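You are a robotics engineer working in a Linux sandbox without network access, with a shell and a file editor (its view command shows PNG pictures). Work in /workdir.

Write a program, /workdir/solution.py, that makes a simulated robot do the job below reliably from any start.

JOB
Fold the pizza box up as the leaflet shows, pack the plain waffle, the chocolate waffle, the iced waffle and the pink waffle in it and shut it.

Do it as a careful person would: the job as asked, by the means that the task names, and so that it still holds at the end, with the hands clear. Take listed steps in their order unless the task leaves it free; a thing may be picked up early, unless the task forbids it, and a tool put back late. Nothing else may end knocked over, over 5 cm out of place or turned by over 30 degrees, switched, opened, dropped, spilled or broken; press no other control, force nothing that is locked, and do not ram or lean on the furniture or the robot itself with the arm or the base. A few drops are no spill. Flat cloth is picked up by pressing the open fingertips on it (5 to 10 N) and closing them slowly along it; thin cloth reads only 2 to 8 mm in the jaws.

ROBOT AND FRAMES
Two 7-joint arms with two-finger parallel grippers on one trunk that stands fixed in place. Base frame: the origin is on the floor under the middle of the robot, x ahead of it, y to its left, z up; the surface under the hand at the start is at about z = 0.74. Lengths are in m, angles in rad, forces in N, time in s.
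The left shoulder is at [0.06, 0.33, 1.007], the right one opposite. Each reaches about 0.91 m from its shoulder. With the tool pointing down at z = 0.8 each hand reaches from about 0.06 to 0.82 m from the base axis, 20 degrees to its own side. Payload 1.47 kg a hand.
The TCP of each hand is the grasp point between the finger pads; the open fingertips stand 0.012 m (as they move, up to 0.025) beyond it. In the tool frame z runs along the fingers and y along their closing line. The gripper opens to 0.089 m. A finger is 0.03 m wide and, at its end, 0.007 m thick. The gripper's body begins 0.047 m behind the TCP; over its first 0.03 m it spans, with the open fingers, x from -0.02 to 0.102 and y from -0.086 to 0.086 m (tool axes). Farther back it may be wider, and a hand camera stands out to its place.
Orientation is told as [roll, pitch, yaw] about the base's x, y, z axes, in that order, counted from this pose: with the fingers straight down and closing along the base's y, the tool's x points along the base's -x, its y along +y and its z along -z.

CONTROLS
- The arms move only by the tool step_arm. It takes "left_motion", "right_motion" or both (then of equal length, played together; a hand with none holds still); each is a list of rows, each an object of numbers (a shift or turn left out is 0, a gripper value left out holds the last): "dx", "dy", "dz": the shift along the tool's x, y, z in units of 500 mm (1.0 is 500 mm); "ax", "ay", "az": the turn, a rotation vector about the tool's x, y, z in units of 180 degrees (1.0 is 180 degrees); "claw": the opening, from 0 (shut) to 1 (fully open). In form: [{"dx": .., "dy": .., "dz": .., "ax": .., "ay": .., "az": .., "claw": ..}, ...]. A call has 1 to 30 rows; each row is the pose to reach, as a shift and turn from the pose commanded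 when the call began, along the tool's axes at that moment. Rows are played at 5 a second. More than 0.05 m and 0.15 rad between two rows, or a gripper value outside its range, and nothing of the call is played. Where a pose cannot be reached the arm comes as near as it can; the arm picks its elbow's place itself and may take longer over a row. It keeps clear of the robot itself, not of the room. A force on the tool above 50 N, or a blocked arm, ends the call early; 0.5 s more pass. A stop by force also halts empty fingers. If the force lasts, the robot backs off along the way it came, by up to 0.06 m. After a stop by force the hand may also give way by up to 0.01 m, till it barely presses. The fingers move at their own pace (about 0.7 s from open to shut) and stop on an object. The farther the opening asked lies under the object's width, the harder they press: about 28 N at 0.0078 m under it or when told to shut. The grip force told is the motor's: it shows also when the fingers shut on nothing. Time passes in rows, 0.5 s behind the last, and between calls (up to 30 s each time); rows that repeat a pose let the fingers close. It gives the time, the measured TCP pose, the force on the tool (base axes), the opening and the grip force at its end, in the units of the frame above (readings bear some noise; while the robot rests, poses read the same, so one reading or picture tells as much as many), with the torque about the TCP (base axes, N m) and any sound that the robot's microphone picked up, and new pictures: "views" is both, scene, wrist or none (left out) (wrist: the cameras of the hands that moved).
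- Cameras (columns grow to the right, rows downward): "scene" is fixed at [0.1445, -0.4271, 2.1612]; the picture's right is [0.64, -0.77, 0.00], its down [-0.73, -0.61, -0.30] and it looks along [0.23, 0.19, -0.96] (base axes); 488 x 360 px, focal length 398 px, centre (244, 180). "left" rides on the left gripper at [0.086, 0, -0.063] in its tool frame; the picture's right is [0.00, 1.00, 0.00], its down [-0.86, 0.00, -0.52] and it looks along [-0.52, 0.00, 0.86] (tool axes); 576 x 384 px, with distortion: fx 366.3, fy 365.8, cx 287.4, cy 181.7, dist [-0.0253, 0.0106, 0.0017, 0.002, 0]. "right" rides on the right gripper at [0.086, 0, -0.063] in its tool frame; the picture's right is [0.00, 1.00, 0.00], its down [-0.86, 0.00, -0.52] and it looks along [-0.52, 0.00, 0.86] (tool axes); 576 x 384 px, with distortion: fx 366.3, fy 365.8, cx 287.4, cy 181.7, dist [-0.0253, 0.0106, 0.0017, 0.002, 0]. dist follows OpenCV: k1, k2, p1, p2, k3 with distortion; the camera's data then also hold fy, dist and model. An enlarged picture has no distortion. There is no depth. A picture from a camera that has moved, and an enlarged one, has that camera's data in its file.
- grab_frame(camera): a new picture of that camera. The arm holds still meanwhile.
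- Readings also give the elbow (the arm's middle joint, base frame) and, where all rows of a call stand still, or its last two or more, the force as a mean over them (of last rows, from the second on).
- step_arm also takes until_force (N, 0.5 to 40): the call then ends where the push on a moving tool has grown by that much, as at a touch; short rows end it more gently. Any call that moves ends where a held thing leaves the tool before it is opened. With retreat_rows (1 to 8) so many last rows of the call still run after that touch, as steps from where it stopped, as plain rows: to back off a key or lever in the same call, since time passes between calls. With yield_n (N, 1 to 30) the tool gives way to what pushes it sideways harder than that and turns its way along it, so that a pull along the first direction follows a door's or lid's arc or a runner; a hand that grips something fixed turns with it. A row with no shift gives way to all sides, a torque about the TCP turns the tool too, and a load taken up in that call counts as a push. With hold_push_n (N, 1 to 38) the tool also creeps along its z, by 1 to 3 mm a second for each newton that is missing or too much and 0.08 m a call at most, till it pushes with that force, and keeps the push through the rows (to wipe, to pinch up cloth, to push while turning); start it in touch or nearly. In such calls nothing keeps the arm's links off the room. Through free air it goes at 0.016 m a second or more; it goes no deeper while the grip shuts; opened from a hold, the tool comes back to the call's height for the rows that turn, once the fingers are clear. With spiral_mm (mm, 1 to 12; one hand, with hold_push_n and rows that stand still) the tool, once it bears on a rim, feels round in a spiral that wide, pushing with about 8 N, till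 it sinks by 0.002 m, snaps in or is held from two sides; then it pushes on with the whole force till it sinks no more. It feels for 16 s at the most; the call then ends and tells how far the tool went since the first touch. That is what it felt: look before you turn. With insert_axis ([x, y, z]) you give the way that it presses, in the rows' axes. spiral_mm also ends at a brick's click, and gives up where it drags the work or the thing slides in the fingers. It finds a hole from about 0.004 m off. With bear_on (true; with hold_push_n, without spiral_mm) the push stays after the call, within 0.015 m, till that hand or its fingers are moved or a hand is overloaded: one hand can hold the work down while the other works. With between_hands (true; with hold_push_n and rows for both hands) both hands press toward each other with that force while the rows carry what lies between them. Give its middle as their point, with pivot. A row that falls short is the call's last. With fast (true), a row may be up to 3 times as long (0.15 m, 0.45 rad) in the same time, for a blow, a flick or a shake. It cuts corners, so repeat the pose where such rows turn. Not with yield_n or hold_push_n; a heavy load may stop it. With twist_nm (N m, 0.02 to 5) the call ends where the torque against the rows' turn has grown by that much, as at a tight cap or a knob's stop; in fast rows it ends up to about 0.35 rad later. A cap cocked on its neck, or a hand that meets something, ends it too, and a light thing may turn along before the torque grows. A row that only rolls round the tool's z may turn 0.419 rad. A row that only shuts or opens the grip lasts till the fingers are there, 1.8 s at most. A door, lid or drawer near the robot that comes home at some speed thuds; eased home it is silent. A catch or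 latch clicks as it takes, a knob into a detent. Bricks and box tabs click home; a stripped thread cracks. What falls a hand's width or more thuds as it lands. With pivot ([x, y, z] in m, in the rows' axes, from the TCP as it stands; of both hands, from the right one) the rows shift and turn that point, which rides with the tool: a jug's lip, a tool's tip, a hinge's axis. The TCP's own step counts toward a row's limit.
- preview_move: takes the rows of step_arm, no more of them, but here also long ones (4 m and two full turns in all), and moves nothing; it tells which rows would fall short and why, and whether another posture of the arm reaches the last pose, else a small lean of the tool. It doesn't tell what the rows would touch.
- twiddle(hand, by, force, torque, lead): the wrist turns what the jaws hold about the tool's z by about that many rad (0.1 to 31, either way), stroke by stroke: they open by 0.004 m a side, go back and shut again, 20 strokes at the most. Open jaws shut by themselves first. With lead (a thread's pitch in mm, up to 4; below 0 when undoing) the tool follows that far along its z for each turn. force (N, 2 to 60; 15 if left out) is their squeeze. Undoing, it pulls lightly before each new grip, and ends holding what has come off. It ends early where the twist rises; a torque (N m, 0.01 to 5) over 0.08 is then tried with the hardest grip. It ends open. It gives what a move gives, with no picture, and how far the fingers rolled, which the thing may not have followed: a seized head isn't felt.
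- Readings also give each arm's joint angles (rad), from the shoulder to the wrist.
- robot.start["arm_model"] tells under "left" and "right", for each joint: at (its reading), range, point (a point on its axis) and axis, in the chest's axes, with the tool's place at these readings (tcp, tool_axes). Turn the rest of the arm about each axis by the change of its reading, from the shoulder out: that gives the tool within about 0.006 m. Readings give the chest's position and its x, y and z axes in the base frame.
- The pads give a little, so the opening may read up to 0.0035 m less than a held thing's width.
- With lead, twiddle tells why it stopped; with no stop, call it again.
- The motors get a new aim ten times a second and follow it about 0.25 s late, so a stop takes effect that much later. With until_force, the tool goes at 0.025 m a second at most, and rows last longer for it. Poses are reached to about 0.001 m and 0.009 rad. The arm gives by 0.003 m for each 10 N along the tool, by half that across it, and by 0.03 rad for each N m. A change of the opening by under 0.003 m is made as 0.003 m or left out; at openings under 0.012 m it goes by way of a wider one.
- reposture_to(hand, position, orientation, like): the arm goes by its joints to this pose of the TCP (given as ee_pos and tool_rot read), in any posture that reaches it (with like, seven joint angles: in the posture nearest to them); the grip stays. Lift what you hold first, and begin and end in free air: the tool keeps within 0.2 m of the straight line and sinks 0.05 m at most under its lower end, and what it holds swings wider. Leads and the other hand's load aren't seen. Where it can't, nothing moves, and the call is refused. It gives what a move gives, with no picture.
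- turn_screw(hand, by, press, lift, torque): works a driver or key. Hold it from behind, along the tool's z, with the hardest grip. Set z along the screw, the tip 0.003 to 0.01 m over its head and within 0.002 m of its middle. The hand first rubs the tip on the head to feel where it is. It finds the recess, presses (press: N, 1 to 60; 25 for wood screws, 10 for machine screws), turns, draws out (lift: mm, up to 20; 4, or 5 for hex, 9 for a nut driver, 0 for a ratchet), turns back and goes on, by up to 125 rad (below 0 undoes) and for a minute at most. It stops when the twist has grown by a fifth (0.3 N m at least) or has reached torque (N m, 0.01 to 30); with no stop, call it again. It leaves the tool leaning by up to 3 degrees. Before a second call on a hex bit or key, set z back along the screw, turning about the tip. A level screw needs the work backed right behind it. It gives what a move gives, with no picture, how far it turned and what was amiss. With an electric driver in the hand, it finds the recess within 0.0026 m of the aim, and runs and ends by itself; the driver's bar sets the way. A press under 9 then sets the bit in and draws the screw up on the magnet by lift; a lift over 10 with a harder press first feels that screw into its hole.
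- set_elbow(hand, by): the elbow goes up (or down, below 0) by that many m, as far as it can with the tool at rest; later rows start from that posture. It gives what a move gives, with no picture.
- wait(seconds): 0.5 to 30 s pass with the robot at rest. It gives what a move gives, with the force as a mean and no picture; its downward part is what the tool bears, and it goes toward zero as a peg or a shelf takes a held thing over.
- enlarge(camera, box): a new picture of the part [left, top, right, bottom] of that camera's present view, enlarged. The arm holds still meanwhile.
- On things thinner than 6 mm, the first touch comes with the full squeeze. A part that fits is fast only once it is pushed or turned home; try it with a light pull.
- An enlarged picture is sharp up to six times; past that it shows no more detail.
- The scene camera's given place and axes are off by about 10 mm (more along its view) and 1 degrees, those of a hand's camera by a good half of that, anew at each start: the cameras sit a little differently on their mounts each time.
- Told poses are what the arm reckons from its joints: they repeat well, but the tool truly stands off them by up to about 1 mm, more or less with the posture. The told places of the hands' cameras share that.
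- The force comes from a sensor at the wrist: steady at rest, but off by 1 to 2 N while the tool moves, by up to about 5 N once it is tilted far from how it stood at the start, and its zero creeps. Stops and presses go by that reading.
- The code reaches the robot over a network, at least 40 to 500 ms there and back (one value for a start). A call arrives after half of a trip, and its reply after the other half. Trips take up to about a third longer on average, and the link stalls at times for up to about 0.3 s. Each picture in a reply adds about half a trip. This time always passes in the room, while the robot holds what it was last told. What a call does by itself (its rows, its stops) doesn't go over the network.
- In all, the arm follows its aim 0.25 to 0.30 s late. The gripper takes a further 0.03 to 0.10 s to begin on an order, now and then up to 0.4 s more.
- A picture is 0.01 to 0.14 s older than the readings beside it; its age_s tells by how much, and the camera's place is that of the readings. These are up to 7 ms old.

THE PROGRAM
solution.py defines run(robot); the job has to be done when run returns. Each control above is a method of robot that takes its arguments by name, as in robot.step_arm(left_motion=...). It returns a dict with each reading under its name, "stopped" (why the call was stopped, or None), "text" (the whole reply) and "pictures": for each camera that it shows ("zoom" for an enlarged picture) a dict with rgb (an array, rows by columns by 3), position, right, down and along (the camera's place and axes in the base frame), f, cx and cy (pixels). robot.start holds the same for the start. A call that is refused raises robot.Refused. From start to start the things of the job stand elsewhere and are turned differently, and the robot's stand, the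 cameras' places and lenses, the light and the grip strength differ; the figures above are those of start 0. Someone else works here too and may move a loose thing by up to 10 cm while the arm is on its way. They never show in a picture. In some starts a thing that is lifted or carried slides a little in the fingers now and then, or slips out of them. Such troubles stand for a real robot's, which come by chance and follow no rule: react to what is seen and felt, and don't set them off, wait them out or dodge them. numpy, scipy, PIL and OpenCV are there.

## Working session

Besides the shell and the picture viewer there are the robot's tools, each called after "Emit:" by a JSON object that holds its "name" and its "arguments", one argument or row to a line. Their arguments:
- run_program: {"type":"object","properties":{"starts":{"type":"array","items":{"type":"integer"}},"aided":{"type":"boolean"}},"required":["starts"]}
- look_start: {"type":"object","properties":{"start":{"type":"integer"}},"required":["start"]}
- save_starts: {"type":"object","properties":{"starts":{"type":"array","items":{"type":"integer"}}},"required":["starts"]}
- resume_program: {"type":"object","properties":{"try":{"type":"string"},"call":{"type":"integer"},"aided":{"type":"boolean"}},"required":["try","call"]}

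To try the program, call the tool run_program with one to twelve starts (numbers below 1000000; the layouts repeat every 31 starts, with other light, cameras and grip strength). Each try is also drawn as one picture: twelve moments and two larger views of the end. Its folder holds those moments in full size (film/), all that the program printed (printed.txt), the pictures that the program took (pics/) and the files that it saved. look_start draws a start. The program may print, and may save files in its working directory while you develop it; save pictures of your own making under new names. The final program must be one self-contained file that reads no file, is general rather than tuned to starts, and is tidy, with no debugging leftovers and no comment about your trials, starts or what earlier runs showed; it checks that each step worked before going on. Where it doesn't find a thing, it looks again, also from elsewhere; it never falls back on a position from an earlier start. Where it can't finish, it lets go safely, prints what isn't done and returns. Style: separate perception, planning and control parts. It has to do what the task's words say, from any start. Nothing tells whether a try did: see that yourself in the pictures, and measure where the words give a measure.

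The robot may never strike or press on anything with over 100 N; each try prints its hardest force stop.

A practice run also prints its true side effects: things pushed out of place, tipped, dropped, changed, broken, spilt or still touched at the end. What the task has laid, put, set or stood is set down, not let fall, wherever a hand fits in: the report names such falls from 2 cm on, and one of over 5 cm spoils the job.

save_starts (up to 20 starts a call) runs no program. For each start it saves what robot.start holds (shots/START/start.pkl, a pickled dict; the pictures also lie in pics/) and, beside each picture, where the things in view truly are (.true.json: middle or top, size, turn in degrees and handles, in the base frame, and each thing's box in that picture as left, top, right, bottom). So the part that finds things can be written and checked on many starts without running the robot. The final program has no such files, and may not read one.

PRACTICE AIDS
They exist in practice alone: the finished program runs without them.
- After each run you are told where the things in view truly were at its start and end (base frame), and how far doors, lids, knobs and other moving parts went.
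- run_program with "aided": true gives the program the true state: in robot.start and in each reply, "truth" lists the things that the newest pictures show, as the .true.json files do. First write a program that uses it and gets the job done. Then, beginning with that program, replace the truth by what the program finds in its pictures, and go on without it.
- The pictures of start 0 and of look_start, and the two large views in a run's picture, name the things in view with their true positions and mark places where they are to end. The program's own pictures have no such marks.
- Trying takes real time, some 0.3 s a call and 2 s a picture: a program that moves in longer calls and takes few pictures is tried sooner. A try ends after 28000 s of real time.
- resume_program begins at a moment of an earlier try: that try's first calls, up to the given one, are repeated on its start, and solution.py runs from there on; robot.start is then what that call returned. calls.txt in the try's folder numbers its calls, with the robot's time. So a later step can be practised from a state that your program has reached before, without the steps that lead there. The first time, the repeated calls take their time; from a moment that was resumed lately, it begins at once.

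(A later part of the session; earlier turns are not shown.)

```bash
cd /workdir; cat src/a_geometry.py src/b_model.py
```

```text
"""Folds the pizza box as its leaflet shows, packs the four waffles in it and shuts it.

Lengths are in mm and angles in degrees, except where the robot itself is addressed.
The box's frame lies on the table under the middle of its base: v points to the front wall,
u across it (away from the robot). The parts: geometry, perception, planning, control, job.
"""
import itertools
import re
from contextlib import suppress
from dataclasses import dataclass, field, replace

import cv2
import numpy as np
from scipy import ndimage
from scipy.spatial.transform import Rotation

# ======================================================================== geometry

U, V, UP = np.eye(3)
ZERO = np.zeros(3)
TABLE_Z = 740.0
HANDS = ("left", "right")
OTHER = {"left": "right", "right": "left"}
SIDE = {"left": 1, "right": -1}
FULL_GAP = 88.8
FINGERS_DOWN = np.diag([-1.0, 1.0, -1.0])


class Trouble(Exception):
    """A step did not go as it should."""


def vec(*values):
    return np.array(values, float)


def unit(vector):
    return np.asarray(vector, float) / np.linalg.norm(vector)


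def heading(angle):
    """The plane unit vector at that angle."""
    return vec(np.cos(np.radians(angle)), np.sin(np.radians(angle)))


def angle_of(vector):
    return np.degrees(np.arctan2(vector[1], vector[0]))


def wrap(angle, period=360.0):
    return (angle + period / 2) % period - period / 2


def turn_by(rotation_vector):
    return Rotation.from_rotvec(rotation_vector, degrees=True).as_matrix()


def turn_of(matrix):
    return Rotation.from_matrix(matrix).as_rotvec(degrees=True)


def tool_axes(along, camera_side):
    """Axes of a tool whose fingers point `along` and whose camera stands out to `camera_side`."""
    z = unit(along)
    x = unit(camera_side - z * (camera_side @ z))
    return np.column_stack([x, np.cross(z, x), z])


def leaning(lean, toward, camera_side):
    """Axes of a downward tool whose body leans by `lean` to the level direction `toward`."""
    return tool_axes(-UP - np.tan(np.radians(lean)) * toward, camera_side)


def fingertip(gap):
    """How far the fingertips stand beyond the tool's centre point at that opening."""
    return np.sqrt(55.0 ** 2 - (gap / 2 - 9.0) ** 2) - 29.3


@dataclass(frozen=True)
class Way:
    """A hand's aim: the tool's point `tip` (tool axes) is at `point` and bears `force` (N) there."""
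    point: np.ndarray
    axes: np.ndarray
    tip: np.ndarray = field(default_factory=ZERO.copy)
    gap: float = 0.0
    force: np.ndarray = field(default_factory=ZERO.copy)

    @property
    def tcp(self):
        return self.point - self.axes @ self.tip

    def but(self, **changes):
        return replace(self, **changes)

    def shifted(self, shift):
        return self.but(point=self.point + shift)

    def lifted(self, height):
        return self.but(point=self.point + UP * height, force=ZERO)

    def about(self, tip):
        return self.but(point=self.point + self.axes @ (tip - self.tip), tip=tip)

    def toward(self, goal, share):
        here = self.about(goal.tip)
        return Way(here.point + (goal.point - here.point) * share,
                   here.axes @ turn_by(turn_of(here.axes.T @ goal.axes) * share), goal.tip,
                   here.gap + (goal.gap - here.gap) * share, here.force + (goal.force - here.force) * share)


@dataclass(frozen=True)
class Frame:
    """A place and a turn on the table."""
    x: float
    y: float
    turn: float

    @property
    def origin(self):
        return vec(self.x, self.y, TABLE_Z)

    @property
    def axes(self):
        cos, sin = heading(self.turn)
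        return np.array([[cos, -sin, 0], [sin, cos, 0], [0, 0, 1]])

    def outer(self, points):
        return points @ self.axes.T + self.origin

    def inner(self, points):
        return (points - self.origin) @ self.axes

    def carry(self, way):
        """The same way, told in the robot's frame."""
        return way.but(point=self.outer(way.point), axes=self.axes @ way.axes, force=self.axes @ way.force)

    def place(self, inner):
        """A frame that is given within this one, told in the robot's frame."""
        return Frame(*self.outer(vec(inner.x, inner.y, 0))[:2], self.turn + inner.turn)

    def within(self, outer):
        """This frame, told within another."""
        return Frame(*outer.inner(self.origin)[:2], self.turn - outer.turn)

    def toward(self, goal, share):
        return Frame(self.x + (goal.x - self.x) * share, self.y + (goal.y - self.y) * share,
                     self.turn + wrap(goal.turn - self.turn) * share)

    def apart(self, other):
        """The distance and the angle between two frames."""
        return np.hypot(self.x - other.x, self.y - other.y), abs(wrap(self.turn - other.turn))


# The blank, as it lies flat: creases and cut edges.
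CARD = 3.0
HALF_WIDTH, HALF_LENGTH, WALL = 101.5, 106.6, 48.2
EAR_CREASE = 103.0
WALL_TOP, INNER_WALL = 6.7, 46.3
LID_HALF_WIDTH, LID_LENGTH, WING = 97.2, 202.8, 39.7
INNER_CREASE = HALF_LENGTH + WALL + WALL_TOP
LID_CREASE = -HALF_LENGTH - WALL
FLAP_CREASE = LID_CREASE - LID_LENGTH

# A waffle has three by five pockets; a topping leaves one end row bare. Its frame has u across it and v along it.
WAFFLES = ("plain", "chocolate", "iced", "pink")
WAFFLE_WIDTH, WAFFLE_LENGTH, WAFFLE_HEIGHT = 52.0, 78.0, 19.0
POCKET_PITCH = vec(16.0, 14.8)
BOARD_WIDTH, BOARD_LENGTH, BOARD_HEIGHT = 185.0, 270.0, 8.0


@dataclass(frozen=True)
class Panel:
    """A piece of the blank: what it hangs on, a point of that crease, the way out from it, its outline."""
    parent: str
    crease: tuple
    outward: np.ndarray
    outline: list


def _panels():
    def mirrored(half):
        return half + [(-u, v) for u, v in reversed(half)]

    def strip(half_width, start, end):
        return mirrored([(half_width, start), (half_width, end)])

    inner_end = INNER_CREASE + INNER_WALL
    panels = {
        "base": Panel("", (0, 0), V, strip(HALF_WIDTH, -HALF_LENGTH, HALF_LENGTH)),
        "front wall": Panel("base", (0, HALF_LENGTH), V, strip(HALF_WIDTH, HALF_LENGTH, HALF_LENGTH + WALL)),
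        "wall top": Panel("front wall", (0, HALF_LENGTH + WALL), V, strip(99, HALF_LENGTH + WALL, INNER_CREASE)),
        "inner wall": Panel("wall top", (0, INNER_CREASE), V, mirrored(
            [(99, INNER_CREASE), (96, inner_end), (73, inner_end), (70, inner_end + 3), (41, inner_end + 3), (38, inner_end)])),
        "back wall": Panel("base", (0, -HALF_LENGTH), -V, strip(HALF_WIDTH, LID_CREASE, -HALF_LENGTH)),
        "lid": Panel("back wall", (0, LID_CREASE), -V, strip(LID_HALF_WIDTH, FLAP_CREASE, LID_CREASE)),
        "flap": Panel("lid", (0, FLAP_CREASE), -V, mirrored([(92, FLAP_CREASE), (80, FLAP_CREASE - 39)])),
    }
    rim = HALF_WIDTH + WALL
    for name, s in (("far", 1), ("near", -1)):
        def sided(outline):
            return [(s * u, v) for u, v in outline]

        panels[name + " side"] = Panel("base", (s * HALF_WIDTH, 0), s * U, sided(
            [(HALF_WIDTH, -EAR_CREASE), (rim, -EAR_CREASE), (rim, EAR_CREASE), (HALF_WIDTH, EAR_CREASE)]))
        for end, t, tip in ((" front ear", 1, 163.6), (" back ear", -1, 159.0)):
            panels[name + end] = Panel(name + " side", (0, t * EAR_CREASE), t * V, sided(
                [(103, t * EAR_CREASE), (148, t * EAR_CREASE), (148, t * (tip - 20)), (138, t * tip), (103, t * tip)]))
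        panels[name + " wing"] = Panel("lid", (s * LID_HALF_WIDTH, 0), s * U, sided(
            [(LID_HALF_WIDTH, -160), (109, -164.5), (119.5, -175.5), (LID_HALF_WIDTH + WING, -205.5),
             (LID_HALF_WIDTH + WING, -335), (LID_HALF_WIDTH, -350.8)]))
    return panels


PANELS = _panels()


def placements(folds):
    """Each panel's turn and shift from its flat place, for the given crease angles."""
    placed = {"": (np.eye(3), ZERO)}
    for name, panel in PANELS.items():
        turn, shift = placed[panel.parent]
        if folds.get(name):
            pivot = vec(*panel.crease, CARD / 2)
            own = turn_by(np.cross(panel.outward, UP) * folds[name])
            turn, shift = turn @ own, turn @ (pivot - own @ pivot) + shift
        placed[name] = turn, shift
    return placed


def at_height(outline, height):
    return np.column_stack([np.asarray(outline, float), np.full(len(outline), float(height))])


def rectangle(width, length, middle=0.0):
    return at_height([(a * width / 2, middle + b * length / 2) for a, b in ((1, 1), (-1, 1), (-1, -1), (1, -1))], 0)


def faces(folds):
    """Both faces of every panel, as polygons in the box's frame."""
    placed = placements(folds)
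    return [at_height(panel.outline, z) @ placed[name][0].T + placed[name][1] for name, panel in PANELS.items() for z in (0, CARD)]


def along_outline(outline, spacing):
    """Points along a polygon, clear of its corners, and the direction at each."""
    points, directions = [], []
    for start, end in zip(np.array(outline, float), np.roll(outline, -1, axis=0)):
        count = int(np.linalg.norm(end - start) // spacing)
        points += [start + (end - start) * (k + 0.5) / count for k in range(count)]
        directions += [unit(end - start)] * count
    return np.array(points), np.array(directions)
```

```bash
cd /workdir; cat src/c_perception.py
```

```text
# ====================================================================== perception

@dataclass
class Calibration:
    """What is known of a camera: its mounting error (a shift and a turn in its own axes), and how it shows the wood."""
    mount: np.ndarray = field(default_factory=lambda: np.zeros(6))
    wood_colour: np.ndarray = field(default_factory=lambda: vec(164, 84, 62))


class View:
    """A picture and its camera."""
    # Against the table's wood, as logarithms: green over red, blue over green, brightness.
    TINTS = {"wood": (0, 0, 0), "plain": (0.24, -0.58, 0.03), "chocolate": (0.2, -0.03, -0.84), "iced": (0.57, 0.12, 0.67),
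             "pink": (0.12, 0.23, 0.35), "board": (0.52, 0.14, -0.23), "card": (0.4, -0.22, 0.41), "finger": (0.55, 0.2, -1.2)}

    def __init__(self, camera, picture, calibration):
        self.camera, self.calibration = camera, calibration
        self.rgb = np.asarray(picture["rgb"], np.float32)
        self.told_place = np.array(picture["position"]) * 1000
        self.told_axes = Rotation.from_matrix(np.column_stack([picture[key] for key in ("right", "down", "along")])).as_matrix()
        self.focal = vec(picture["f"], picture.get("fy", picture["f"]))
        self.centre = vec(picture["cx"], picture["cy"]) - 0.5
        self.lens = picture.get("dist", np.zeros(5))
        red, green, blue = np.moveaxis(cv2.GaussianBlur(self.rgb, (0, 0), 0.8) + 1, 2, 0)
        self.wood = (green < 0.62 * red) & (green > 0.25 * red) & (blue > 0.55 * green) & (blue < green) & (red > 40)
        self.card = (green > 0.63 * red) & (green < 0.93 * red) & (blue > 0.42 * green) & (blue < 0.76 * green) & (red > 55)
        self.dark = np.maximum(red, green) < 55
        if self.wood.mean() > 0.15:
            calibration.wood_colour = np.median(self.rgb[self.wood], axis=0)
        self.wood_colour = calibration.wood_colour

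    def project(self, points, mount=None):
        """The pixels of points in the robot's frame; far outside the picture for those out of sight."""
        mount = self.calibration.mount if mount is None else mount
        seen = ((points - self.told_place) @ self.told_axes - mount[:3]) @ turn_by(mount[3:])
        depth = np.maximum(seen[..., 2], 1.0)
        x, y = np.clip(seen[..., 0] / depth, -3, 3), np.clip(seen[..., 1] / depth, -3, 3)
        k1, k2, p1, p2, k3 = self.lens
        square = np.minimum(x * x + y * y, 1.5)
        radial = 1 + square * (k1 + square * (k2 + square * k3))
        bent = np.stack([x * radial + 2 * p1 * x * y + p2 * (square + 2 * x * x),
                         y * radial + 2 * p2 * x * y + p1 * (square + 2 * y * y)], axis=-1)
        return bent * self.focal + self.centre

    def inside(self, pixels, margin=0):
        size = vec(*self.rgb.shape[1::-1])
        return np.all((pixels >= margin) & (pixels <= size - 1 - margin), axis=-1)

    @staticmethod
    def sample(image, pixels):
        """The image's values at an array of pixels (rows, columns, 2); zero outside."""
        return cv2.remap(image.astype(np.float32), pixels.astype(np.float32), None, cv2.INTER_LINEAR)

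    def silhouette(self, polygons):
        mask = np.zeros(self.rgb.shape[:2], np.uint8)
        for polygon in polygons:
            cv2.fillPoly(mask, [np.round(self.project(polygon) * 16).astype(np.int32)], 1, shift=4)
        return mask

    def cardness(self):
        """A mix of the colours that is zero on the wood and on grey, and grows with the share of card."""
        weights = np.cross(self.wood_colour, np.ones(3))
        return self.rgb @ (weights / weights[1]).astype(np.float32)

    def nearest_tint(self, colours, names):
        """For each colour, the number of the name whose tint is most like it."""
        red, green, blue = np.moveaxis(np.log((colours + 8) / (self.wood_colour + 8)), -1, 0)
        tint = np.stack([green - red, blue - green, (red + green + blue) / 3], axis=-1)
        return np.argmin([np.linalg.norm((tint - self.TINTS[name]) * (1, 1, 0.35), axis=-1) for name in names], axis=0)

    def tints(self, grid, height):
        """For each known tint, the cells of a level plane that show it."""
        pixels = self.project(grid.points(height))
        colours = cv2.GaussianBlur(self.sample(cv2.GaussianBlur(self.rgb, (0, 0), 1), pixels), (0, 0), 3 / grid.cell)
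        nearest = self.nearest_tint(colours, self.TINTS)
        return {name: (nearest == i) & self.inside(pixels) for i, name in enumerate(self.TINTS)}

    def relief(self, grid, height):
        """The fine light and shade on a level plane, scaled to its own contrast."""
        def blurred(image, width):
            return cv2.GaussianBlur(image, (0, 0), width / grid.cell)

        level = np.log(self.sample(self.rgb.mean(axis=2), self.project(grid.points(height))) + 8)
        detail = blurred(level, 1) - blurred(level, 5)
        return detail / np.sqrt(blurred(detail ** 2, 5) + 0.03 ** 2)


@dataclass(frozen=True)
class Grid:
    """Square cells on a level plane: rows along x, columns along y."""
    x: float
    y: float
    rows: int
    columns: int
    cell: float

    @classmethod
    def around(cls, point, reach, cell):
        count = int(2 * reach / cell) + 1
        return cls(point[0] - reach, point[1] - reach, count, count, cell)

    def points(self, height=0.0):
        rows, columns = np.mgrid[:self.rows, :self.columns]
        return np.dstack([self.x + rows * self.cell, self.y + columns * self.cell, np.full(rows.shape, TABLE_Z + height)])

    def index(self, points):
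        return (points[..., :2] - (self.x, self.y)) / self.cell

    def lookup(self, image, points):
        rows, columns = np.moveaxis(np.round(self.index(points)).astype(int), -1, 0)
        return image[np.clip(rows, 0, self.rows - 1), np.clip(columns, 0, self.columns - 1)]

    def mask(self, polygons):
        mask = np.zeros((self.rows, self.columns), np.uint8)
        for polygon in polygons:
            cv2.fillPoly(mask, [np.round(self.index(polygon)[:, ::-1] * 16).astype(np.int32)], 1, shift=4)
        return mask


TABLE_GRID = Grid(100.0, -950.0, 276, 426, 4.0)


def best_match(grid, layers, pattern, reach, turns, within=np.inf):
    """The frame in which the stamps `pattern(grid, frame)` agree best with the layers, and the share that agrees.

    With `within`, only frames that near to the grid's middle count.
    """
    stamp_grid = Grid.around(ZERO, round(reach / grid.cell) * grid.cell, grid.cell)
    cells = grid.points()
    allowed = np.linalg.norm(cells - cells.mean(axis=(0, 1)), axis=2) <= within
    best = (-np.inf, None)
    for turn in turns:
        stamps = np.array(pattern(stamp_grid, Frame(0, 0, turn)), np.float32)
        score = sum(cv2.filter2D(layer.astype(np.float32), -1, stamp, borderType=cv2.BORDER_CONSTANT) for layer, stamp in zip(layers, stamps))
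        score = np.where(allowed, score / stamps.clip(0).sum(), -np.inf)
        place = np.unravel_index(np.argmax(score), score.shape)
        if score[place] > best[0]:
            best = (score[place], Frame(*cells[place][:2], turn))
    return best[1], best[0]


def search_box(views, folds, turns):
    """Roughly where the box is, from the patch that it covers on the table."""
    evidence = np.zeros((TABLE_GRID.rows, TABLE_GRID.columns), np.float32)
    for view in views:
        pixels = view.project(TABLE_GRID.points())
        evidence += view.sample(view.card, pixels) - view.sample(view.wood, pixels)
    polygons = faces(folds)

    def pattern(grid, frame):
        mask = grid.mask([frame.outer(polygon) for polygon in polygons])
        return [1.7 * mask - 0.7 * ndimage.binary_dilation(mask, iterations=10)]

    return best_match(TABLE_GRID, [np.clip(evidence, -1, 1)], pattern, 460, turns)


class Rim:
    """Points of the box's outline in one view, and where the picture shows them."""
    SAMPLES = {name: along_outline(panel.outline, 5.0) for name, panel in PANELS.items()}

    def __init__(self, view, frame, folds, search):
        self.view = view
        placed = placements(folds)
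        mask = view.silhouette([frame.outer(polygon) for polygon in faces(folds)])
        found = [self._outer_points(name, frame, placed[name], mask, side) for name in PANELS for side in (1, -1)]
        self.names, self.flat, pixels, self.normals = (np.concatenate(part) for part in zip(*found))
        self.expected = self.names
        shift, clear = self._edges(pixels, search) if len(pixels) else (np.zeros(0), np.zeros(0, bool))
        self.targets = (pixels + self.normals * shift[:, None])[clear]
        self.names, self.flat, self.normals = self.names[clear], self.flat[clear], self.normals[clear]

    def _outer_points(self, name, frame, placement, mask, side):
        def shown(flat):
            return self.view.project(frame.outer(flat @ placement[0].T + placement[1]))

        points, directions = self.SAMPLES[name]
        under, over = at_height(points, 0), at_height(points, CARD)
        tangents = shown(at_height(points + directions, CARD)) - shown(over)
        normals = side * tangents[:, ::-1] * (1, -1) / (np.linalg.norm(tangents, axis=1, keepdims=True) + 1e-9)
        flat = np.where((((shown(over) - shown(under)) * normals).sum(axis=1) > 0)[:, None], over, under)
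        pixels = shown(flat)
        covered = self.view.sample(mask, pixels[:, None] + normals[:, None] * vec(-3, 1.8, 5)[:, None])
        keep = (covered[:, 0] > 0.9) & (covered[:, 1] < 0.4) & (covered[:, 2] < 0.1) & self.view.inside(pixels, 8)
        return np.full(keep.sum(), name, object), flat[keep], pixels[keep], normals[keep]

    def _edges(self, pixels, search):
        """How far along each normal the card ends, and whether that edge is clear to see."""
        view, gap = self.view, 6
        offsets = np.arange(-search - gap / 2, search + gap / 2 + 0.1, 0.5)
        path = pixels[:, None] + self.normals[:, None] * offsets[:, None]
        level = view.sample(view.cardness(), path)
        card = view.sample(view.card, path)
        backdrop = view.sample(~view.card & ~view.dark, path)
        inner, outer = level[:, :-2 * gap], level[:, 2 * gap:]
        clear = (card[:, :-2 * gap] > 0.5) & (backdrop[:, 2 * gap:] > 0.5) & (inner > 1.8 * outer)
        slope = level[:, gap - 2:-gap - 2] - level[:, gap + 2:2 - gap]
        best = np.argmax(slope * clear * (1 - 0.3 * np.abs(offsets[gap:-gap]) / search), axis=1)
        rows = np.arange(len(pixels))
        window = level[rows[:, None], best[:, None] + np.arange(2 * gap + 1)]
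        share = np.clip((window - window[:, -1:]) / np.maximum(window[:, :1] - window[:, -1:], 1e-3), 0, 1)
        return offsets[best] + 0.5 * (share.sum(axis=1) - 0.5), clear[rows, best]

    def misses(self, frame, placed, mount):
        points = np.empty_like(self.flat)
        for name in set(self.names):
            own = self.names == name
            points[own] = self.flat[own] @ placed[name][0].T + placed[name][1]
        return ((self.view.project(frame.outer(points), mount) - self.targets) * self.normals).sum(axis=1)


@dataclass(frozen=True)
class Sighting:
    """Where the box stands, how it is folded, and how well that fits the pictures."""
    frame: Frame
    folds: dict
    agreement: float = 0.0


def fit_box(views, frame, folds, loose=(), cameras=(), searches=(14, 7, 3, 2)):
    """Fits the box's outline to the views: its frame, the `loose` creases and the mounts of `cameras`."""
    calibrations, expected = {view.camera: view.calibration for view in views}, dict(folds)
    spread = np.r_[50, 50, 10, np.full(len(loose), 8.0), np.tile(vec(6, 6, 8, 0.7, 0.7, 0.7), len(cameras))]
    prior = np.r_[frame.x, frame.y, frame.turn, [expected.get(name, 0.0) for name in loose], np.zeros(6 * len(cameras))]
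    values = np.r_[prior[:3 + len(loose)], np.ravel([calibrations[camera].mount for camera in cameras])]

    def unpack(values):
        mounts = dict(zip(cameras, values[3 + len(loose):].reshape(-1, 6)))
        return Frame(*values[:3]), {**expected, **dict(zip(loose, values[3:]))}, mounts

    def misses(values):
        frame, folds, mounts = unpack(values)
        placed = placements(folds)
        return np.concatenate([rim.misses(frame, placed, mounts.get(rim.view.camera)) for rim in rims])

    for search in searches:
        frame, folds, _ = unpack(values)
        rims = [Rim(view, frame, folds, search) for view in views]
        for _ in range(4):
            miss = misses(values)
            slopes = np.column_stack([(misses(values + step) - miss) * 1e3 for step in np.diag(spread * 1e-3)])
            weights = 0.25 / (1 + (miss / (0.25 * search)) ** 2) ** 2
            normal = slopes.T @ (slopes * weights[:, None]) + np.eye(len(values))
            values = values - spread * np.linalg.solve(normal, slopes.T @ (weights * miss) + (values - prior) / spread)
        for camera, mount in unpack(values)[2].items():
            calibrations[camera].mount = mount
    agreement = (np.abs(misses(values)) < 1.2).sum() / max(1, sum(len(rim.expected) for rim in rims))
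    return Sighting(*unpack(values)[:2], agreement)


def likeliest(views, sightings):
    """Of several sightings, the one whose outline takes in the most card and the least else; the earlier, if in doubt."""
    worth = {"card": 1.0, "plain": 1.0, "chocolate": 0.0, "finger": 0.0, "board": -0.3, "iced": -0.5, "pink": -0.5, "wood": -1.0}
    weights = [vec(*worth.values())[view.nearest_tint(cv2.GaussianBlur(view.rgb, (0, 0), 1), worth)] * ~view.dark for view in views]

    def score(seen):
        polygons = [seen.frame.outer(polygon) for polygon in faces(seen.folds)]
        return sum((view.silhouette(polygons) * weight).sum() for view, weight in zip(views, weights))

    return sightings[int(np.argmax([score(seen) - 3 * rank for rank, seen in enumerate(sightings)]))]


def rib_stamp(grid, frame):
    """The light and shade of a waffle's top."""
    places = frame.inner(grid.points())[..., :2]
    on_top = np.all(np.abs(places) < vec(WAFFLE_WIDTH, WAFFLE_LENGTH) / 2 - 1, axis=2)
    return -np.cos(2 * np.pi * places / POCKET_PITCH).sum(axis=2) * on_top


def waffle_masks(name, grid, frame):
    """The cells of a waffle's coated part, of its bare end and of a ring around it."""
    whole, end, around = (grid.mask([frame.outer(rectangle(*size))]).astype(float) for size in (
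        (WAFFLE_WIDTH, WAFFLE_LENGTH), (WAFFLE_WIDTH, 18, 30), (WAFFLE_WIDTH + 24, WAFFLE_LENGTH + 24)))
    bare = whole * end * (name != "plain")
    return whole - bare, bare, around - whole


@dataclass(frozen=True)
class Waffle:
    """Where a waffle lies, and how high its underside is over the table."""
    frame: Frame
    floor: float


def in_sight(view, points, box):
    """Which points lie in the picture, and not behind a wall of the box."""
    def in_box(points):
        return np.abs(box.inner(points)[..., :2] + (0, 3)).max(axis=-1) < 100

    at_rim = points + (view.told_place - points) * (TABLE_Z + WALL + 2 - points[..., 2:]).clip(0) / (view.told_place[2] - points[..., 2:])
    return view.inside(view.project(points)) & (in_box(at_rim) == in_box(points))


def on_ribs(view, frame, height, turns):
    """The frame nearby that lies best on the ribs."""
    grid = Grid.around(frame.origin, 62, 1.0)
    return best_match(grid, [view.relief(grid, height)], lambda grid, frame: [rib_stamp(grid, frame)], 48, frame.turn + turns, within=7)[0]


def on_pockets(view, frame, height, box):
    """Shifts the frame by whole pockets to where it has one at every place.

    Also gives how clearly those show, the share of them that is in sight, and the colour of the middle rows.
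    """
    def means(values):
        return values.reshape(5, 8, 9, 8, -1).mean(axis=(1, 3))

    phases = np.moveaxis(np.mgrid[-20:20, -36:36] + 0.5, 0, 2) / 8
    points = frame.outer(phases * POCKET_PITCH @ np.eye(2, 3) + UP * height)
    colours = view.sample(cv2.GaussianBlur(view.rgb, (0, 0), 0.8), view.project(points))
    depth = means(-np.log(colours.mean(axis=2, keepdims=True) + 8) * np.cos(2 * np.pi * phases)).min(axis=2)
    shown = means(in_sight(view, points, box))[..., 0]
    clearness = np.where(shown > 0.7, np.clip(depth / 0.06, 0, 1), 0.6)
    windows = [np.s_[u:u + 3, v:v + 5] for u in range(3) for v in range(5)]
    best = max(windows, key=lambda window: clearness[window].mean() + clearness[window].mean(axis=0).min())
    shift = vec(best[0].start - 1, best[1].start - 2) * POCKET_PITCH
    return frame.place(Frame(*shift, 0)), clearness[best].mean(), shown[best].mean(), means(colours)[best][:, 1:4].mean(axis=(0, 1))


def find_waffle(view, name, near, reach, box, floor=None):
    """The waffle, if the view shows all of it, with its colour and its pockets, within `reach` of `near`."""
    def pattern(grid, frame):
        coated, bare, ring = waffle_masks(name, grid, frame)
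        return [coated, -bare - 0.6 * ring, bare, -coated - bare, rib_stamp(grid, frame)]

    grid, height = Grid.around(near, reach + 60, 2.0), WAFFLE_HEIGHT + (CARD if floor is None else floor)
    shown = in_sight(view, grid.points(height), box)
    tints = {key: cells & shown for key, cells in view.tints(grid, height - 3).items()}
    coat = tints[name] | (tints["board"] | tints["finger"]) & (name == "chocolate")
    ground = (tints["wood"] | tints["card"] | tints["board"]) & ~coat
    frame, _ = best_match(grid, [coat, tints[name], tints["plain"], ground, view.relief(grid, height) * shown], pattern, 66,
                          range(0, 180 if name == "plain" else 360, 5))
    if floor is None:
        ring = waffle_masks(name, grid, frame)[2] > 0
        on_table = tints["wood"][ring].sum() > tints["board"][ring].sum()
        floor = CARD if np.abs(box.inner(frame.origin)).max() < HALF_WIDTH else 0.0 if on_table else BOARD_HEIGHT
    height = floor + WAFFLE_HEIGHT
    frame, clearness, share, colour = on_pockets(view, on_ribs(view, frame, height, np.arange(-6, 6.1, 2)), height, box)
    SCORES[:] = share, WAFFLES[view.nearest_tint(colour, WAFFLES)] == name, clearness
    if clearness < 0.38 or share < 0.85 or WAFFLES[view.nearest_tint(colour, WAFFLES)] != name:
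        return None
    return Waffle(on_ribs(view, frame, height, np.arange(-2, 2.1, 1)), floor)


SCORES = []


class Room:
    """The table and what else stands on it, as signed distances on TABLE_GRID."""

    def __init__(self, views, box):
        grid = TABLE_GRID
        ahead = grid.points()[..., 0]
        wood, top = np.zeros((2, *ahead.shape), bool)
        for view in views:
            shown = (view.sample(view.wood, view.project(grid.points())) > 0.5) & ~view.tints(grid, 0)["board"]
            shown = ndimage.binary_opening(shown, iterations=2)
            may_be_table_front = (view.told_place[0] < ahead) & (ahead < 470)
            wood, top = wood | shown, top | shown & ~may_be_table_front
        blank = ndimage.binary_dilation(grid.mask([box.frame.outer(polygon) for polygon in faces(box.folds)]), iterations=2)
        parts, _ = ndimage.label(wood | blank)
        wood &= parts == grid.lookup(parts, box.frame.origin)
        cells = grid.points()[wood & top][:, :2].astype(np.float32)
        table = grid.mask([cv2.convexHull(cells)[:, 0]]) > 0
        self.right_end = float(cells[:, 1].min())
        self.within_table = -self._distance(table)
        self.board, self.board_match = self.search_board(views, grid)
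        self.place_board(self.board)
        tall = ndimage.binary_opening(table & ~wood & ~blank & (self.from_board > 22), iterations=4)
        self.from_stand = self._distance(np.maximum.accumulate(tall, axis=0))

    @staticmethod
    def search_board(views, grid):
        """The waffles' board: a dark grey rectangle with wood around it."""
        tints = [view.tints(grid, BOARD_HEIGHT) for view in views]
        grey, wood = (np.clip(sum(tint[name].astype(int) - tint[other] for tint in tints), 0, 1)
                      for name, other in (("board", "wood"), ("wood", "board")))

        def pattern(grid, frame):
            inner, whole, around = (grid.mask([frame.outer(rectangle(BOARD_WIDTH + more, BOARD_LENGTH + more))]).astype(float)
                                    for more in (-40, 0, 40))
            return [2 * whole - inner - around, around - 2 * whole]

        return best_match(grid, [grey, wood], pattern, 192, range(0, 180, 4))

    def place_board(self, frame):
        self.board = frame
        self.from_board = self._distance(TABLE_GRID.mask([frame.outer(rectangle(BOARD_WIDTH, BOARD_LENGTH))]) > 0)

    def clearance(self, points):
        """How far each point stays from the board with its waffles, from the leaning stand and from the table's right end."""
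        height = points[..., 2] - TABLE_Z
        return np.minimum.reduce([np.maximum(TABLE_GRID.lookup(self.from_board, points), height - 30) - 8,
                                  TABLE_GRID.lookup(self.from_stand, points) + 0.45 * height - 15, points[..., 1] - self.right_end - 15])

    @staticmethod
    def _distance(mask):
        if not mask.any():
            return np.full(mask.shape, 1000.0)
        return (ndimage.distance_transform_edt(~mask) - ndimage.distance_transform_edt(mask)) * TABLE_GRID.cell
```

```bash
cd /workdir; sed -n 1,300p src/d_planning.py
```

```text
# ======================================================================== planning

SHOULDER = {"left": vec(60, 330, 1007), "right": vec(60, -330, 1007)}
EASY_SPAN = {"left": 445, "right": 275}
BRACING_REACH = 730.0
TIP, TIP_HALF_WIDTH, TIP_HALF_THICKNESS = 25.3, 15.5, 6.3
TIP_MIDDLE = vec(0, 0, TIP)
EYE = vec(86, 0, -63)
EYE_AXES = np.column_stack([V, unit([-0.856, 0, -0.517]), unit([-0.517, 0, 0.856])])


def hand_parts(gap):
    """The hand as boxes in tool axes: (lowest corner, highest corner)."""
    half, tip = gap / 2, fingertip(gap)
    parts = [((-14, -52 - 0.39 * gap, -70), (14, 52 + 0.39 * gap, tip - 60)),
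             ((-38, -52, -160), (38, 52, -47)), ((-57, -16, -120), (-33, 16, -80)),
             ((76, -18, -97), (111, 18, -64)), ((38, -10, -125), (90, 10, -90)), ((-48, -48, -300), (48, 48, -160))]
    for thickness, start, end in ((6.3, 8, 0), (13, 46, 8), (36, 60, 46)):
        parts += [((-15.5, half, tip - start), (15.5, half + thickness, tip - end)),
                  ((-15.5, -half - thickness, tip - start), (15.5, -half, tip - end))]
    return np.array(parts, float)


def hand_points(way, spacing):
    """Points all over the hand."""
    clouds = [np.stack(np.meshgrid(*[np.linspace(a, b, int(np.ceil((b - a) / spacing)) + 1) for a, b in zip(low, high)]), -1).reshape(-1, 3)
              for low, high in hand_parts(way.gap)]
    return np.concatenate(clouds) @ way.axes.T + way.tcp


def wrist_span(hand, tcp, along):
    """How far the wrist is from the shoulder."""
    flange = tcp - 247 * along - SHOULDER[hand]
    axial = (flange * along).sum(axis=-1)
    radial = np.sqrt(np.maximum((flange ** 2).sum(axis=-1) - axial ** 2, 0))
    return np.hypot(axial, radial - 76)


def spare_reach(hand, tcp, along, least=215.0):
    """By how much the wrist stays within the span that the arm can give it, and out of the other arm's way."""
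    span = wrist_span(hand, tcp, along)
    across = np.linalg.norm((tcp - 247 * along - SHOULDER[OTHER[hand]])[..., :2], axis=-1)
    return np.minimum.reduce([640 - span, span - least, across - 310])


def viewing(eye, target, top, gap=0.0):
    """The way that has the hand's camera at `eye`, looking at `target` with `top` upward in the picture."""
    along = unit(target - eye)
    down = unit(along * (top @ along) - top)
    return Way(eye, np.column_stack([np.cross(down, along), down, along]) @ EYE_AXES.T, EYE, gap)


def watching(hand, target, top, height=380.0, aside=ZERO, gap=0.0):
    """The hand's camera above `target`, or as nearly above it as the arm is at ease."""
    outward = unit((target - SHOULDER[hand]) * (1, 1, 0))
    ways = [viewing(target + aside + UP * height + outward * shift, target, top, gap) for shift in sorted(range(-480, 240, 30), key=abs)]
    return max(ways, key=lambda way: min(spare_reach(hand, way.tcp, way.axes[:, 2], EASY_SPAN[hand]), 25))


def resting(hand):
    return watching(hand, vec(500, SIDE[hand] * 440, TABLE_Z), U, 450)


def lean_and_roll(hand, way):
    """The tool's lean as a rotation vector in the upright tool's axes, and how far its camera is turned from pointing away from the shoulder."""
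    across = np.cross(-UP, way.axes[:, 2])
    sine = np.linalg.norm(across)
    lean = across / max(sine, 1e-9) * np.degrees(np.arctan2(sine, -way.axes[2, 2]))
    upright = turn_by(-lean) @ way.axes
    return lean @ upright, wrap(angle_of(upright[:, 0]) - angle_of(way.tcp - SHOULDER[hand]))


def route(hand, here, goal, height):
    """Up to `height` over the table, across and down, with the wrist rolling the way that its stops allow."""
    start, end = (way.about(ZERO).lifted(max(0.0, TABLE_Z + height - way.tcp[2])) for way in (here, goal))
    (first_lean, first_roll), (last_lean, last_roll) = lean_and_roll(hand, start), lean_and_roll(hand, end)
    count = int(max(abs(last_roll - first_roll) / 40, np.linalg.norm(end.point - start.point) / 220)) + 1
    ways = [start]
    for share in np.arange(1, count + 1) / count:
        way = start.toward(end, share)
        camera_side = vec(*heading(angle_of(way.point - SHOULDER[hand]) + first_roll + (last_roll - first_roll) * share), 0)
        ways.append(way.but(axes=tool_axes(-UP, camera_side) @ turn_by(first_lean + (last_lean - first_lean) * share)))
    return ways + [goal]


@dataclass(frozen=True)
class Stroke:
    """Ways for one or both hands, played in rows of `step` mm; at its end the jaws may have to hold the card."""
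    ways: dict
    step: float
    feels_card: bool = False


@dataclass(frozen=True)
class Step:
    """One fold: `worker` plays the strokes while the other hand pins the box down with `grip`.

    A stretched arm can't brace hard, so a grip is best kept within `grip_reach` of its shoulder.
    A step that latches is done only when so many `clicks` have been heard.
    """
    name: str
    worker: str
    grip: Way
    strokes: list
    result: dict
    grip_reach: float = np.inf
    clicks: int = 0


def pin(hand, u, v, press, lean):
    """The fingertip pressed into the card, with the hand leaning to its own side and so out of the way."""
    toward = V * SIDE[hand]
    if lean > 36:
        return Way(vec(u, v, 0), leaning(lean, toward, -toward), vec(-TIP_HALF_WIDTH, 0, TIP), force=UP * press)
    return Way(vec(u, v, 0), leaning(lean, toward, U), vec(0, -SIDE[hand] * TIP_HALF_THICKNESS, TIP), force=UP * press)


class Hinged:
    """Ways for the narrow side of the right hand's shut fingers at a panel that is hinged on the table."""
    YIELD_MOMENT = 330.0

    def __init__(self, crease, outward, width, camera_side, dodge=0):
        self.crease, self.outward, self.width = vec(*crease, 0), outward, width
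        self.axes = turn_by(U * dodge) @ leaning(1, outward, camera_side)
        self.tip = vec(-(outward @ camera_side) * TIP_HALF_WIDTH, TIP_HALF_THICKNESS * (dodge > 0), TIP)

    def way(self, out, height, outward_force=0.0, upward_force=0.0):
        return Way(self.crease + self.outward * out + UP * height, self.axes, self.tip,
                   force=self.outward * outward_force + UP * upward_force)

    def arc(self, angle, radius, aside, edgewise=0.0, bending=0.0):
        along, across = heading(angle), heading(angle - 90)
        return self.way(*(radius * along + aside * across + (0, CARD / 2)), *(edgewise * along + bending * across))

    def meet(self, press):
        """Down to the table beside the cut edge, and hard against that edge."""
        edge = self.width
        return [self.way(edge + 6, 0), self.way(edge + 6, 0, 0, 3), self.way(edge, 0, 2, 3),
                self.way(edge, 0, press / 2, 3), self.way(edge, 0.3, press, 2)]

    def lift(self, press):
        """Takes the edge up by friction, far enough for the finger to get under it afterwards."""
        bending = self.YIELD_MOMENT / self.width
        return [self.arc(angle, self.width, 1.2, press, bending * min(angle / 18, 1)) for angle in (4, 10, 18, 27, 36, 45)]

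    def leave(self):
        return self.way(self.width + 6, self.width * 0.71)

    def on_face(self, angle, load):
        radius = self.width * np.interp(angle, (90, 120), (0.68, 0.88))
        return self.arc(angle, radius, CARD / 2, 0, load * np.interp(angle, (135, 140, 146, 155), (200, 400, 800, 1100)) / radius)

    def sweep(self, top):
        """From under the edge over to `top`, well past where the crease is to come to rest."""
        ways = [self.way(self.width - 2, 3)]
        for angle in (30, 45, 60, 75):
            cos, sin = heading(angle)
            ways.append(self.way(self.width * cos + 1.5 * sin, self.width * (sin - 0.3), 0.8 * self.YIELD_MOMENT / self.width))
        return ways + [self.on_face(angle, 1) for angle in (90, 105, 120, 135, 140, 146, 155, top) if 90 <= angle <= top]

    def retreat(self, top):
        return [self.on_face(angle, 0) for angle in (140, 120, 105, 90) if angle < top] + [self.way(self.width + 6, 30)]


def raise_panel(name, grip, lifted, swept, press, top, rest):
    def stroke(ways, step):
        return Stroke({"right": ways}, step)

    return Step(name, "right", grip, [
        stroke([lifted.way(lifted.width + 6, 70), lifted.way(lifted.width + 6, 5)], 30), stroke(lifted.meet(press), 4),
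        stroke(lifted.lift(press), 3), stroke([lifted.leave()], 5), stroke([swept.way(swept.width + 6, 3)], 30),
        stroke(swept.sweep(top), 6), stroke(swept.retreat(top) + [swept.way(swept.width + 6, 70)], 14)], {name: rest},
        BRACING_REACH if lifted.outward[0] < 0 else np.inf)


SIGN = {"near": -1, "far": 1}


def side_step(which, lean):
    s = SIGN[which]
    step = raise_panel(which + " side", pin("left", 0, 50, 28, lean), Hinged((s * HALF_WIDTH, 24), s * U, WALL, U),
                       Hinged((s * HALF_WIDTH, -40), s * U, WALL, U, 8), 20, 166, 90)
    return replace(step, result={**step.result, which + " front ear": -41, which + " back ear": -41})


def wing_step(which, lean):
    s = SIGN[which]
    return raise_panel(which + " wing", pin("left", min(s * 25, 0), -220, 27, lean), Hinged((s * LID_HALF_WIDTH, -250), s * U, WING, U),
                       Hinged((s * LID_HALF_WIDTH, -300), s * U, WING, U, 8), 21, 172, 98)


def flap_step(lean):
    flap = Hinged((0, FLAP_CREASE), -V, 39, -V)
    return raise_panel("flap", pin("left", 0, -220, 25, lean), flap, flap, 20, 76, 38)


def ear_step(which, end, lean):
    """Swings an ear in round its upright crease, and then sets the side that it hangs on upright again."""
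    s, t = SIGN[which], 1 if end == "front" else -1
    worker = "left" if t > 0 else "right"
    grip = pin("right", 0, -70, 22, 28) if t > 0 else pin("left", 0, 15, 22, 26)
    axes = leaning(lean, unit([-1, t, 0]), U)
    finger = np.array([(x, y, z) for x in (-15.5, 15.5) for y, z in ((-8, 0), (8, 0), (-8, -30), (8, -30))]) @ axes.T

    def pushing(angle, clear=0):
        cos, sin = heading(angle)
        along, normal = vec(-s * sin, t * cos, 0), vec(s * cos, t * sin, 0)
        weights = np.exp(-(finger @ normal) / 4)
        contact = vec(s * 103, t * EAR_CREASE, 22) + 38 * along + (CARD / 2 + clear) * normal
        return Way(contact - weights @ finger / weights.sum() * (1, 1, 0), axes, TIP_MIDDLE)

    def stroke(ways, step):
        return Stroke({worker: ways}, step)

    start = pushing(-45, 14)
    back = [pushing(angle) for angle in (141, 114, 87, 60)]
    strokes = [stroke([start.lifted(50), start], 30), stroke([pushing(angle) for angle in (*range(-45, 91, 15), 105, 126, 147, 168, 168)], 8),
               stroke(back + [back[-1].lifted(50)], 15)]
    if t > 0:
        nudge = Way(vec(s * (HALF_WIDTH - 3 + TIP_HALF_WIDTH), 70, 31), axes, TIP_MIDDLE)
        beside = nudge.shifted(s * U * 28)
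        strokes += [stroke([beside.lifted(40), beside], 30), stroke([nudge, nudge], 6), stroke([beside, beside.lifted(40)], 30)]
    return Step(f"{which} {end} ear", worker, grip, strokes, {f"{which} {end} ear": 90})


def front_point(wall, top, inner, radius, aside):
    """(v, z) of a point on the inner wall, `radius` from its crease, for those three crease angles."""
    angle = wall + top + inner
    return vec(HALF_LENGTH, CARD / 2) + WALL * heading(wall) + WALL_TOP * heading(wall + top) + radius * heading(angle) + aside * heading(angle - 90)


def front_step():
    """Stands the front wall up, rolls its inner wall over the ears and presses the tabs into their slots."""
    grip = pin("right", 0, -70, 31, 36)

    def finger(place, edge, force=(0, 0), lean=1):
        return Way(vec(0, *place), leaning(lean, V, -V), vec(edge * TIP_HALF_WIDTH, 0, TIP), force=vec(0, *force))

    def stroke(ways, step):
        return Stroke({"left": ways}, step)

    def lifting(angle):
        top = min(angle / 2, 14 - max(angle - 28, 0) * 0.15)
        return finger(front_point(0, top, angle - top, INNER_WALL, 1.2), 1, 18 * heading(angle) + 6.6 * min(angle / 30, 1) * heading(angle - 90))

    def under(wall, top, inner):
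        place = front_point(wall, top, inner, INNER_WALL, 1.5) - 10 * heading(max(wall + top + inner, 72))
        return finger(place, 1, (2.5, -1.5), 20)

    def on(wall, top, inner, radius, press, lean, edge, direction):
        return finger(front_point(wall, top, inner, radius, 1.5), edge, press * heading(direction), lean)

    def on_top(height, press=0):
        return finger((101, height), 0, (0, press), 0)

    edge = INNER_CREASE + INNER_WALL
    return Step("front wall", "left", grip, [
        stroke([finger((edge + 6, 70), 1), finger((edge + 6, 5), 1)], 30),
        stroke([finger((edge + 6, 0), 1), finger((edge + 6, 0), 1, (0, 3)), finger((edge, 0), 1, (2, 3)),
                finger((edge, 0), 1, (9, 3)), finger((edge, 0.3), 1, (18, 2))], 4),
        stroke([lifting(angle) for angle in (4, 10, 18, 28, 38, 48, 56, 63)], 3),
        stroke([finger((edge, 36), 1), finger((edge + 6, 20), 1, lean=8), finger((edge + 6, 7), 1, lean=8)], 8),
        stroke([finger((edge - 4, 7), 1, lean=8), under(4, 4, 26), under(8, 5, 31), under(18, 7, 36), under(30, 7, 38)], 5),
        stroke([on(48, 8, 38, 36, 2.5, 25, 1, 10), on(70, 8, 38, 36, 2.5, 25, 1, 20), on(91, 9, 38, 36, 3.5, 25, 1, 30)], 7),
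        stroke([on(91, 14, 49, 5.5, 14, 25, -1, 64), on(91, 20, 44, 5.5, 22, 25, -1, 65)], 3),
        stroke([on(91, 35, 36, 5.5, 20, 25, -1, 72), on(91, 50, 34, 5.5, 16, 22, -1, 85),
                on(91, 70, 33, 6, 14, 18, -1, 90), on(91, 88, 33, 7, 13, 14, -1, 90)], 2),
        stroke([on(91, 95, 40, 13, 11, 8, -1, 100), on(91, 98, 50, 22, 9, 2, -1, 118), on(91, 98, 58, 32, 6, -3, -1, 135),
                finger((80, 5), -1, (-6, 1), -5)], 3),
        stroke([finger((v, 5.5), -1, (-press, -0.25 * press), -5) for v, press in ((82, 12), (84, 17), (88, 21), (93, 23), (97, 23))], 2),
        stroke([finger((95, 5.5), -1, lean=-5), finger((90, 15), -1, lean=0), finger((90, 60), -1, lean=0), on_top(60)], 10),
        stroke([on_top(51.5), on_top(51.5, 20)], 3),
        stroke([on_top(52), on_top(75)], 10)], {"front wall": 90, "wall top": 90, "inner wall": 90}, clicks=2)


def lid_point(wall, lid, radius, aside):
    """A point on the lid's middle line, `radius` from its crease, for those two crease angles."""
    place = vec(-HALF_LENGTH, CARD / 2) + WALL * heading(180 - wall) + radius * heading(180 - wall - lid) + aside * heading(270 - wall - lid)
    return vec(0, *place)


def on_flap(wall, lid, gap=0.0, back=0.0, pull=0.0, lean=None):
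    """The jaws round the flap, which serves as the lid's handle."""
    axes = leaning(-20 + 0.68 * (wall + lid) if lean is None else lean, V, U)
    return Way(lid_point(wall, lid, LID_LENGTH, 0), axes, vec(0, 0, 34 + back), gap, vec(0, *(-pull * heading(180 - wall - lid))))


def lid_step(lay_flat):
    """Creases the back wall by standing the lid up; then lays it flat for the wings, or leaves it leaning back."""
    grip = pin("left", 0, 15, 18, 26)

    def stroke(ways, step=15, **checks):
        return Stroke({"right": ways}, step, **checks)

    strokes = [stroke([on_flap(0, 0, 49, 80), on_flap(0, 0, 49, 40)], 30), stroke([on_flap(0, 0, 49), on_flap(0, 0), on_flap(0, 0), on_flap(0, 0)]),
               stroke([on_flap(wall, lid, pull=2) for wall, lid in ((4, 3), (10, 7), (20, 8), (30, 7))]
                      + [on_flap(wall, 5, pull=1) for wall in (45, 60, 75, 92, 92)], feels_card=True)]
    if lay_flat:
        strokes.append(stroke([on_flap(wall, 0) for wall in (75, 60, 45, 30, 15)] + [on_flap(0, 0, lean=-5), on_flap(0, 0, lean=8)], 25))
        strokes.append(stroke([on_flap(0, 0, 44, lean=0), on_flap(0, 0, 49, lean=0), on_flap(0, 0, 49, 70, lean=0)]))
```

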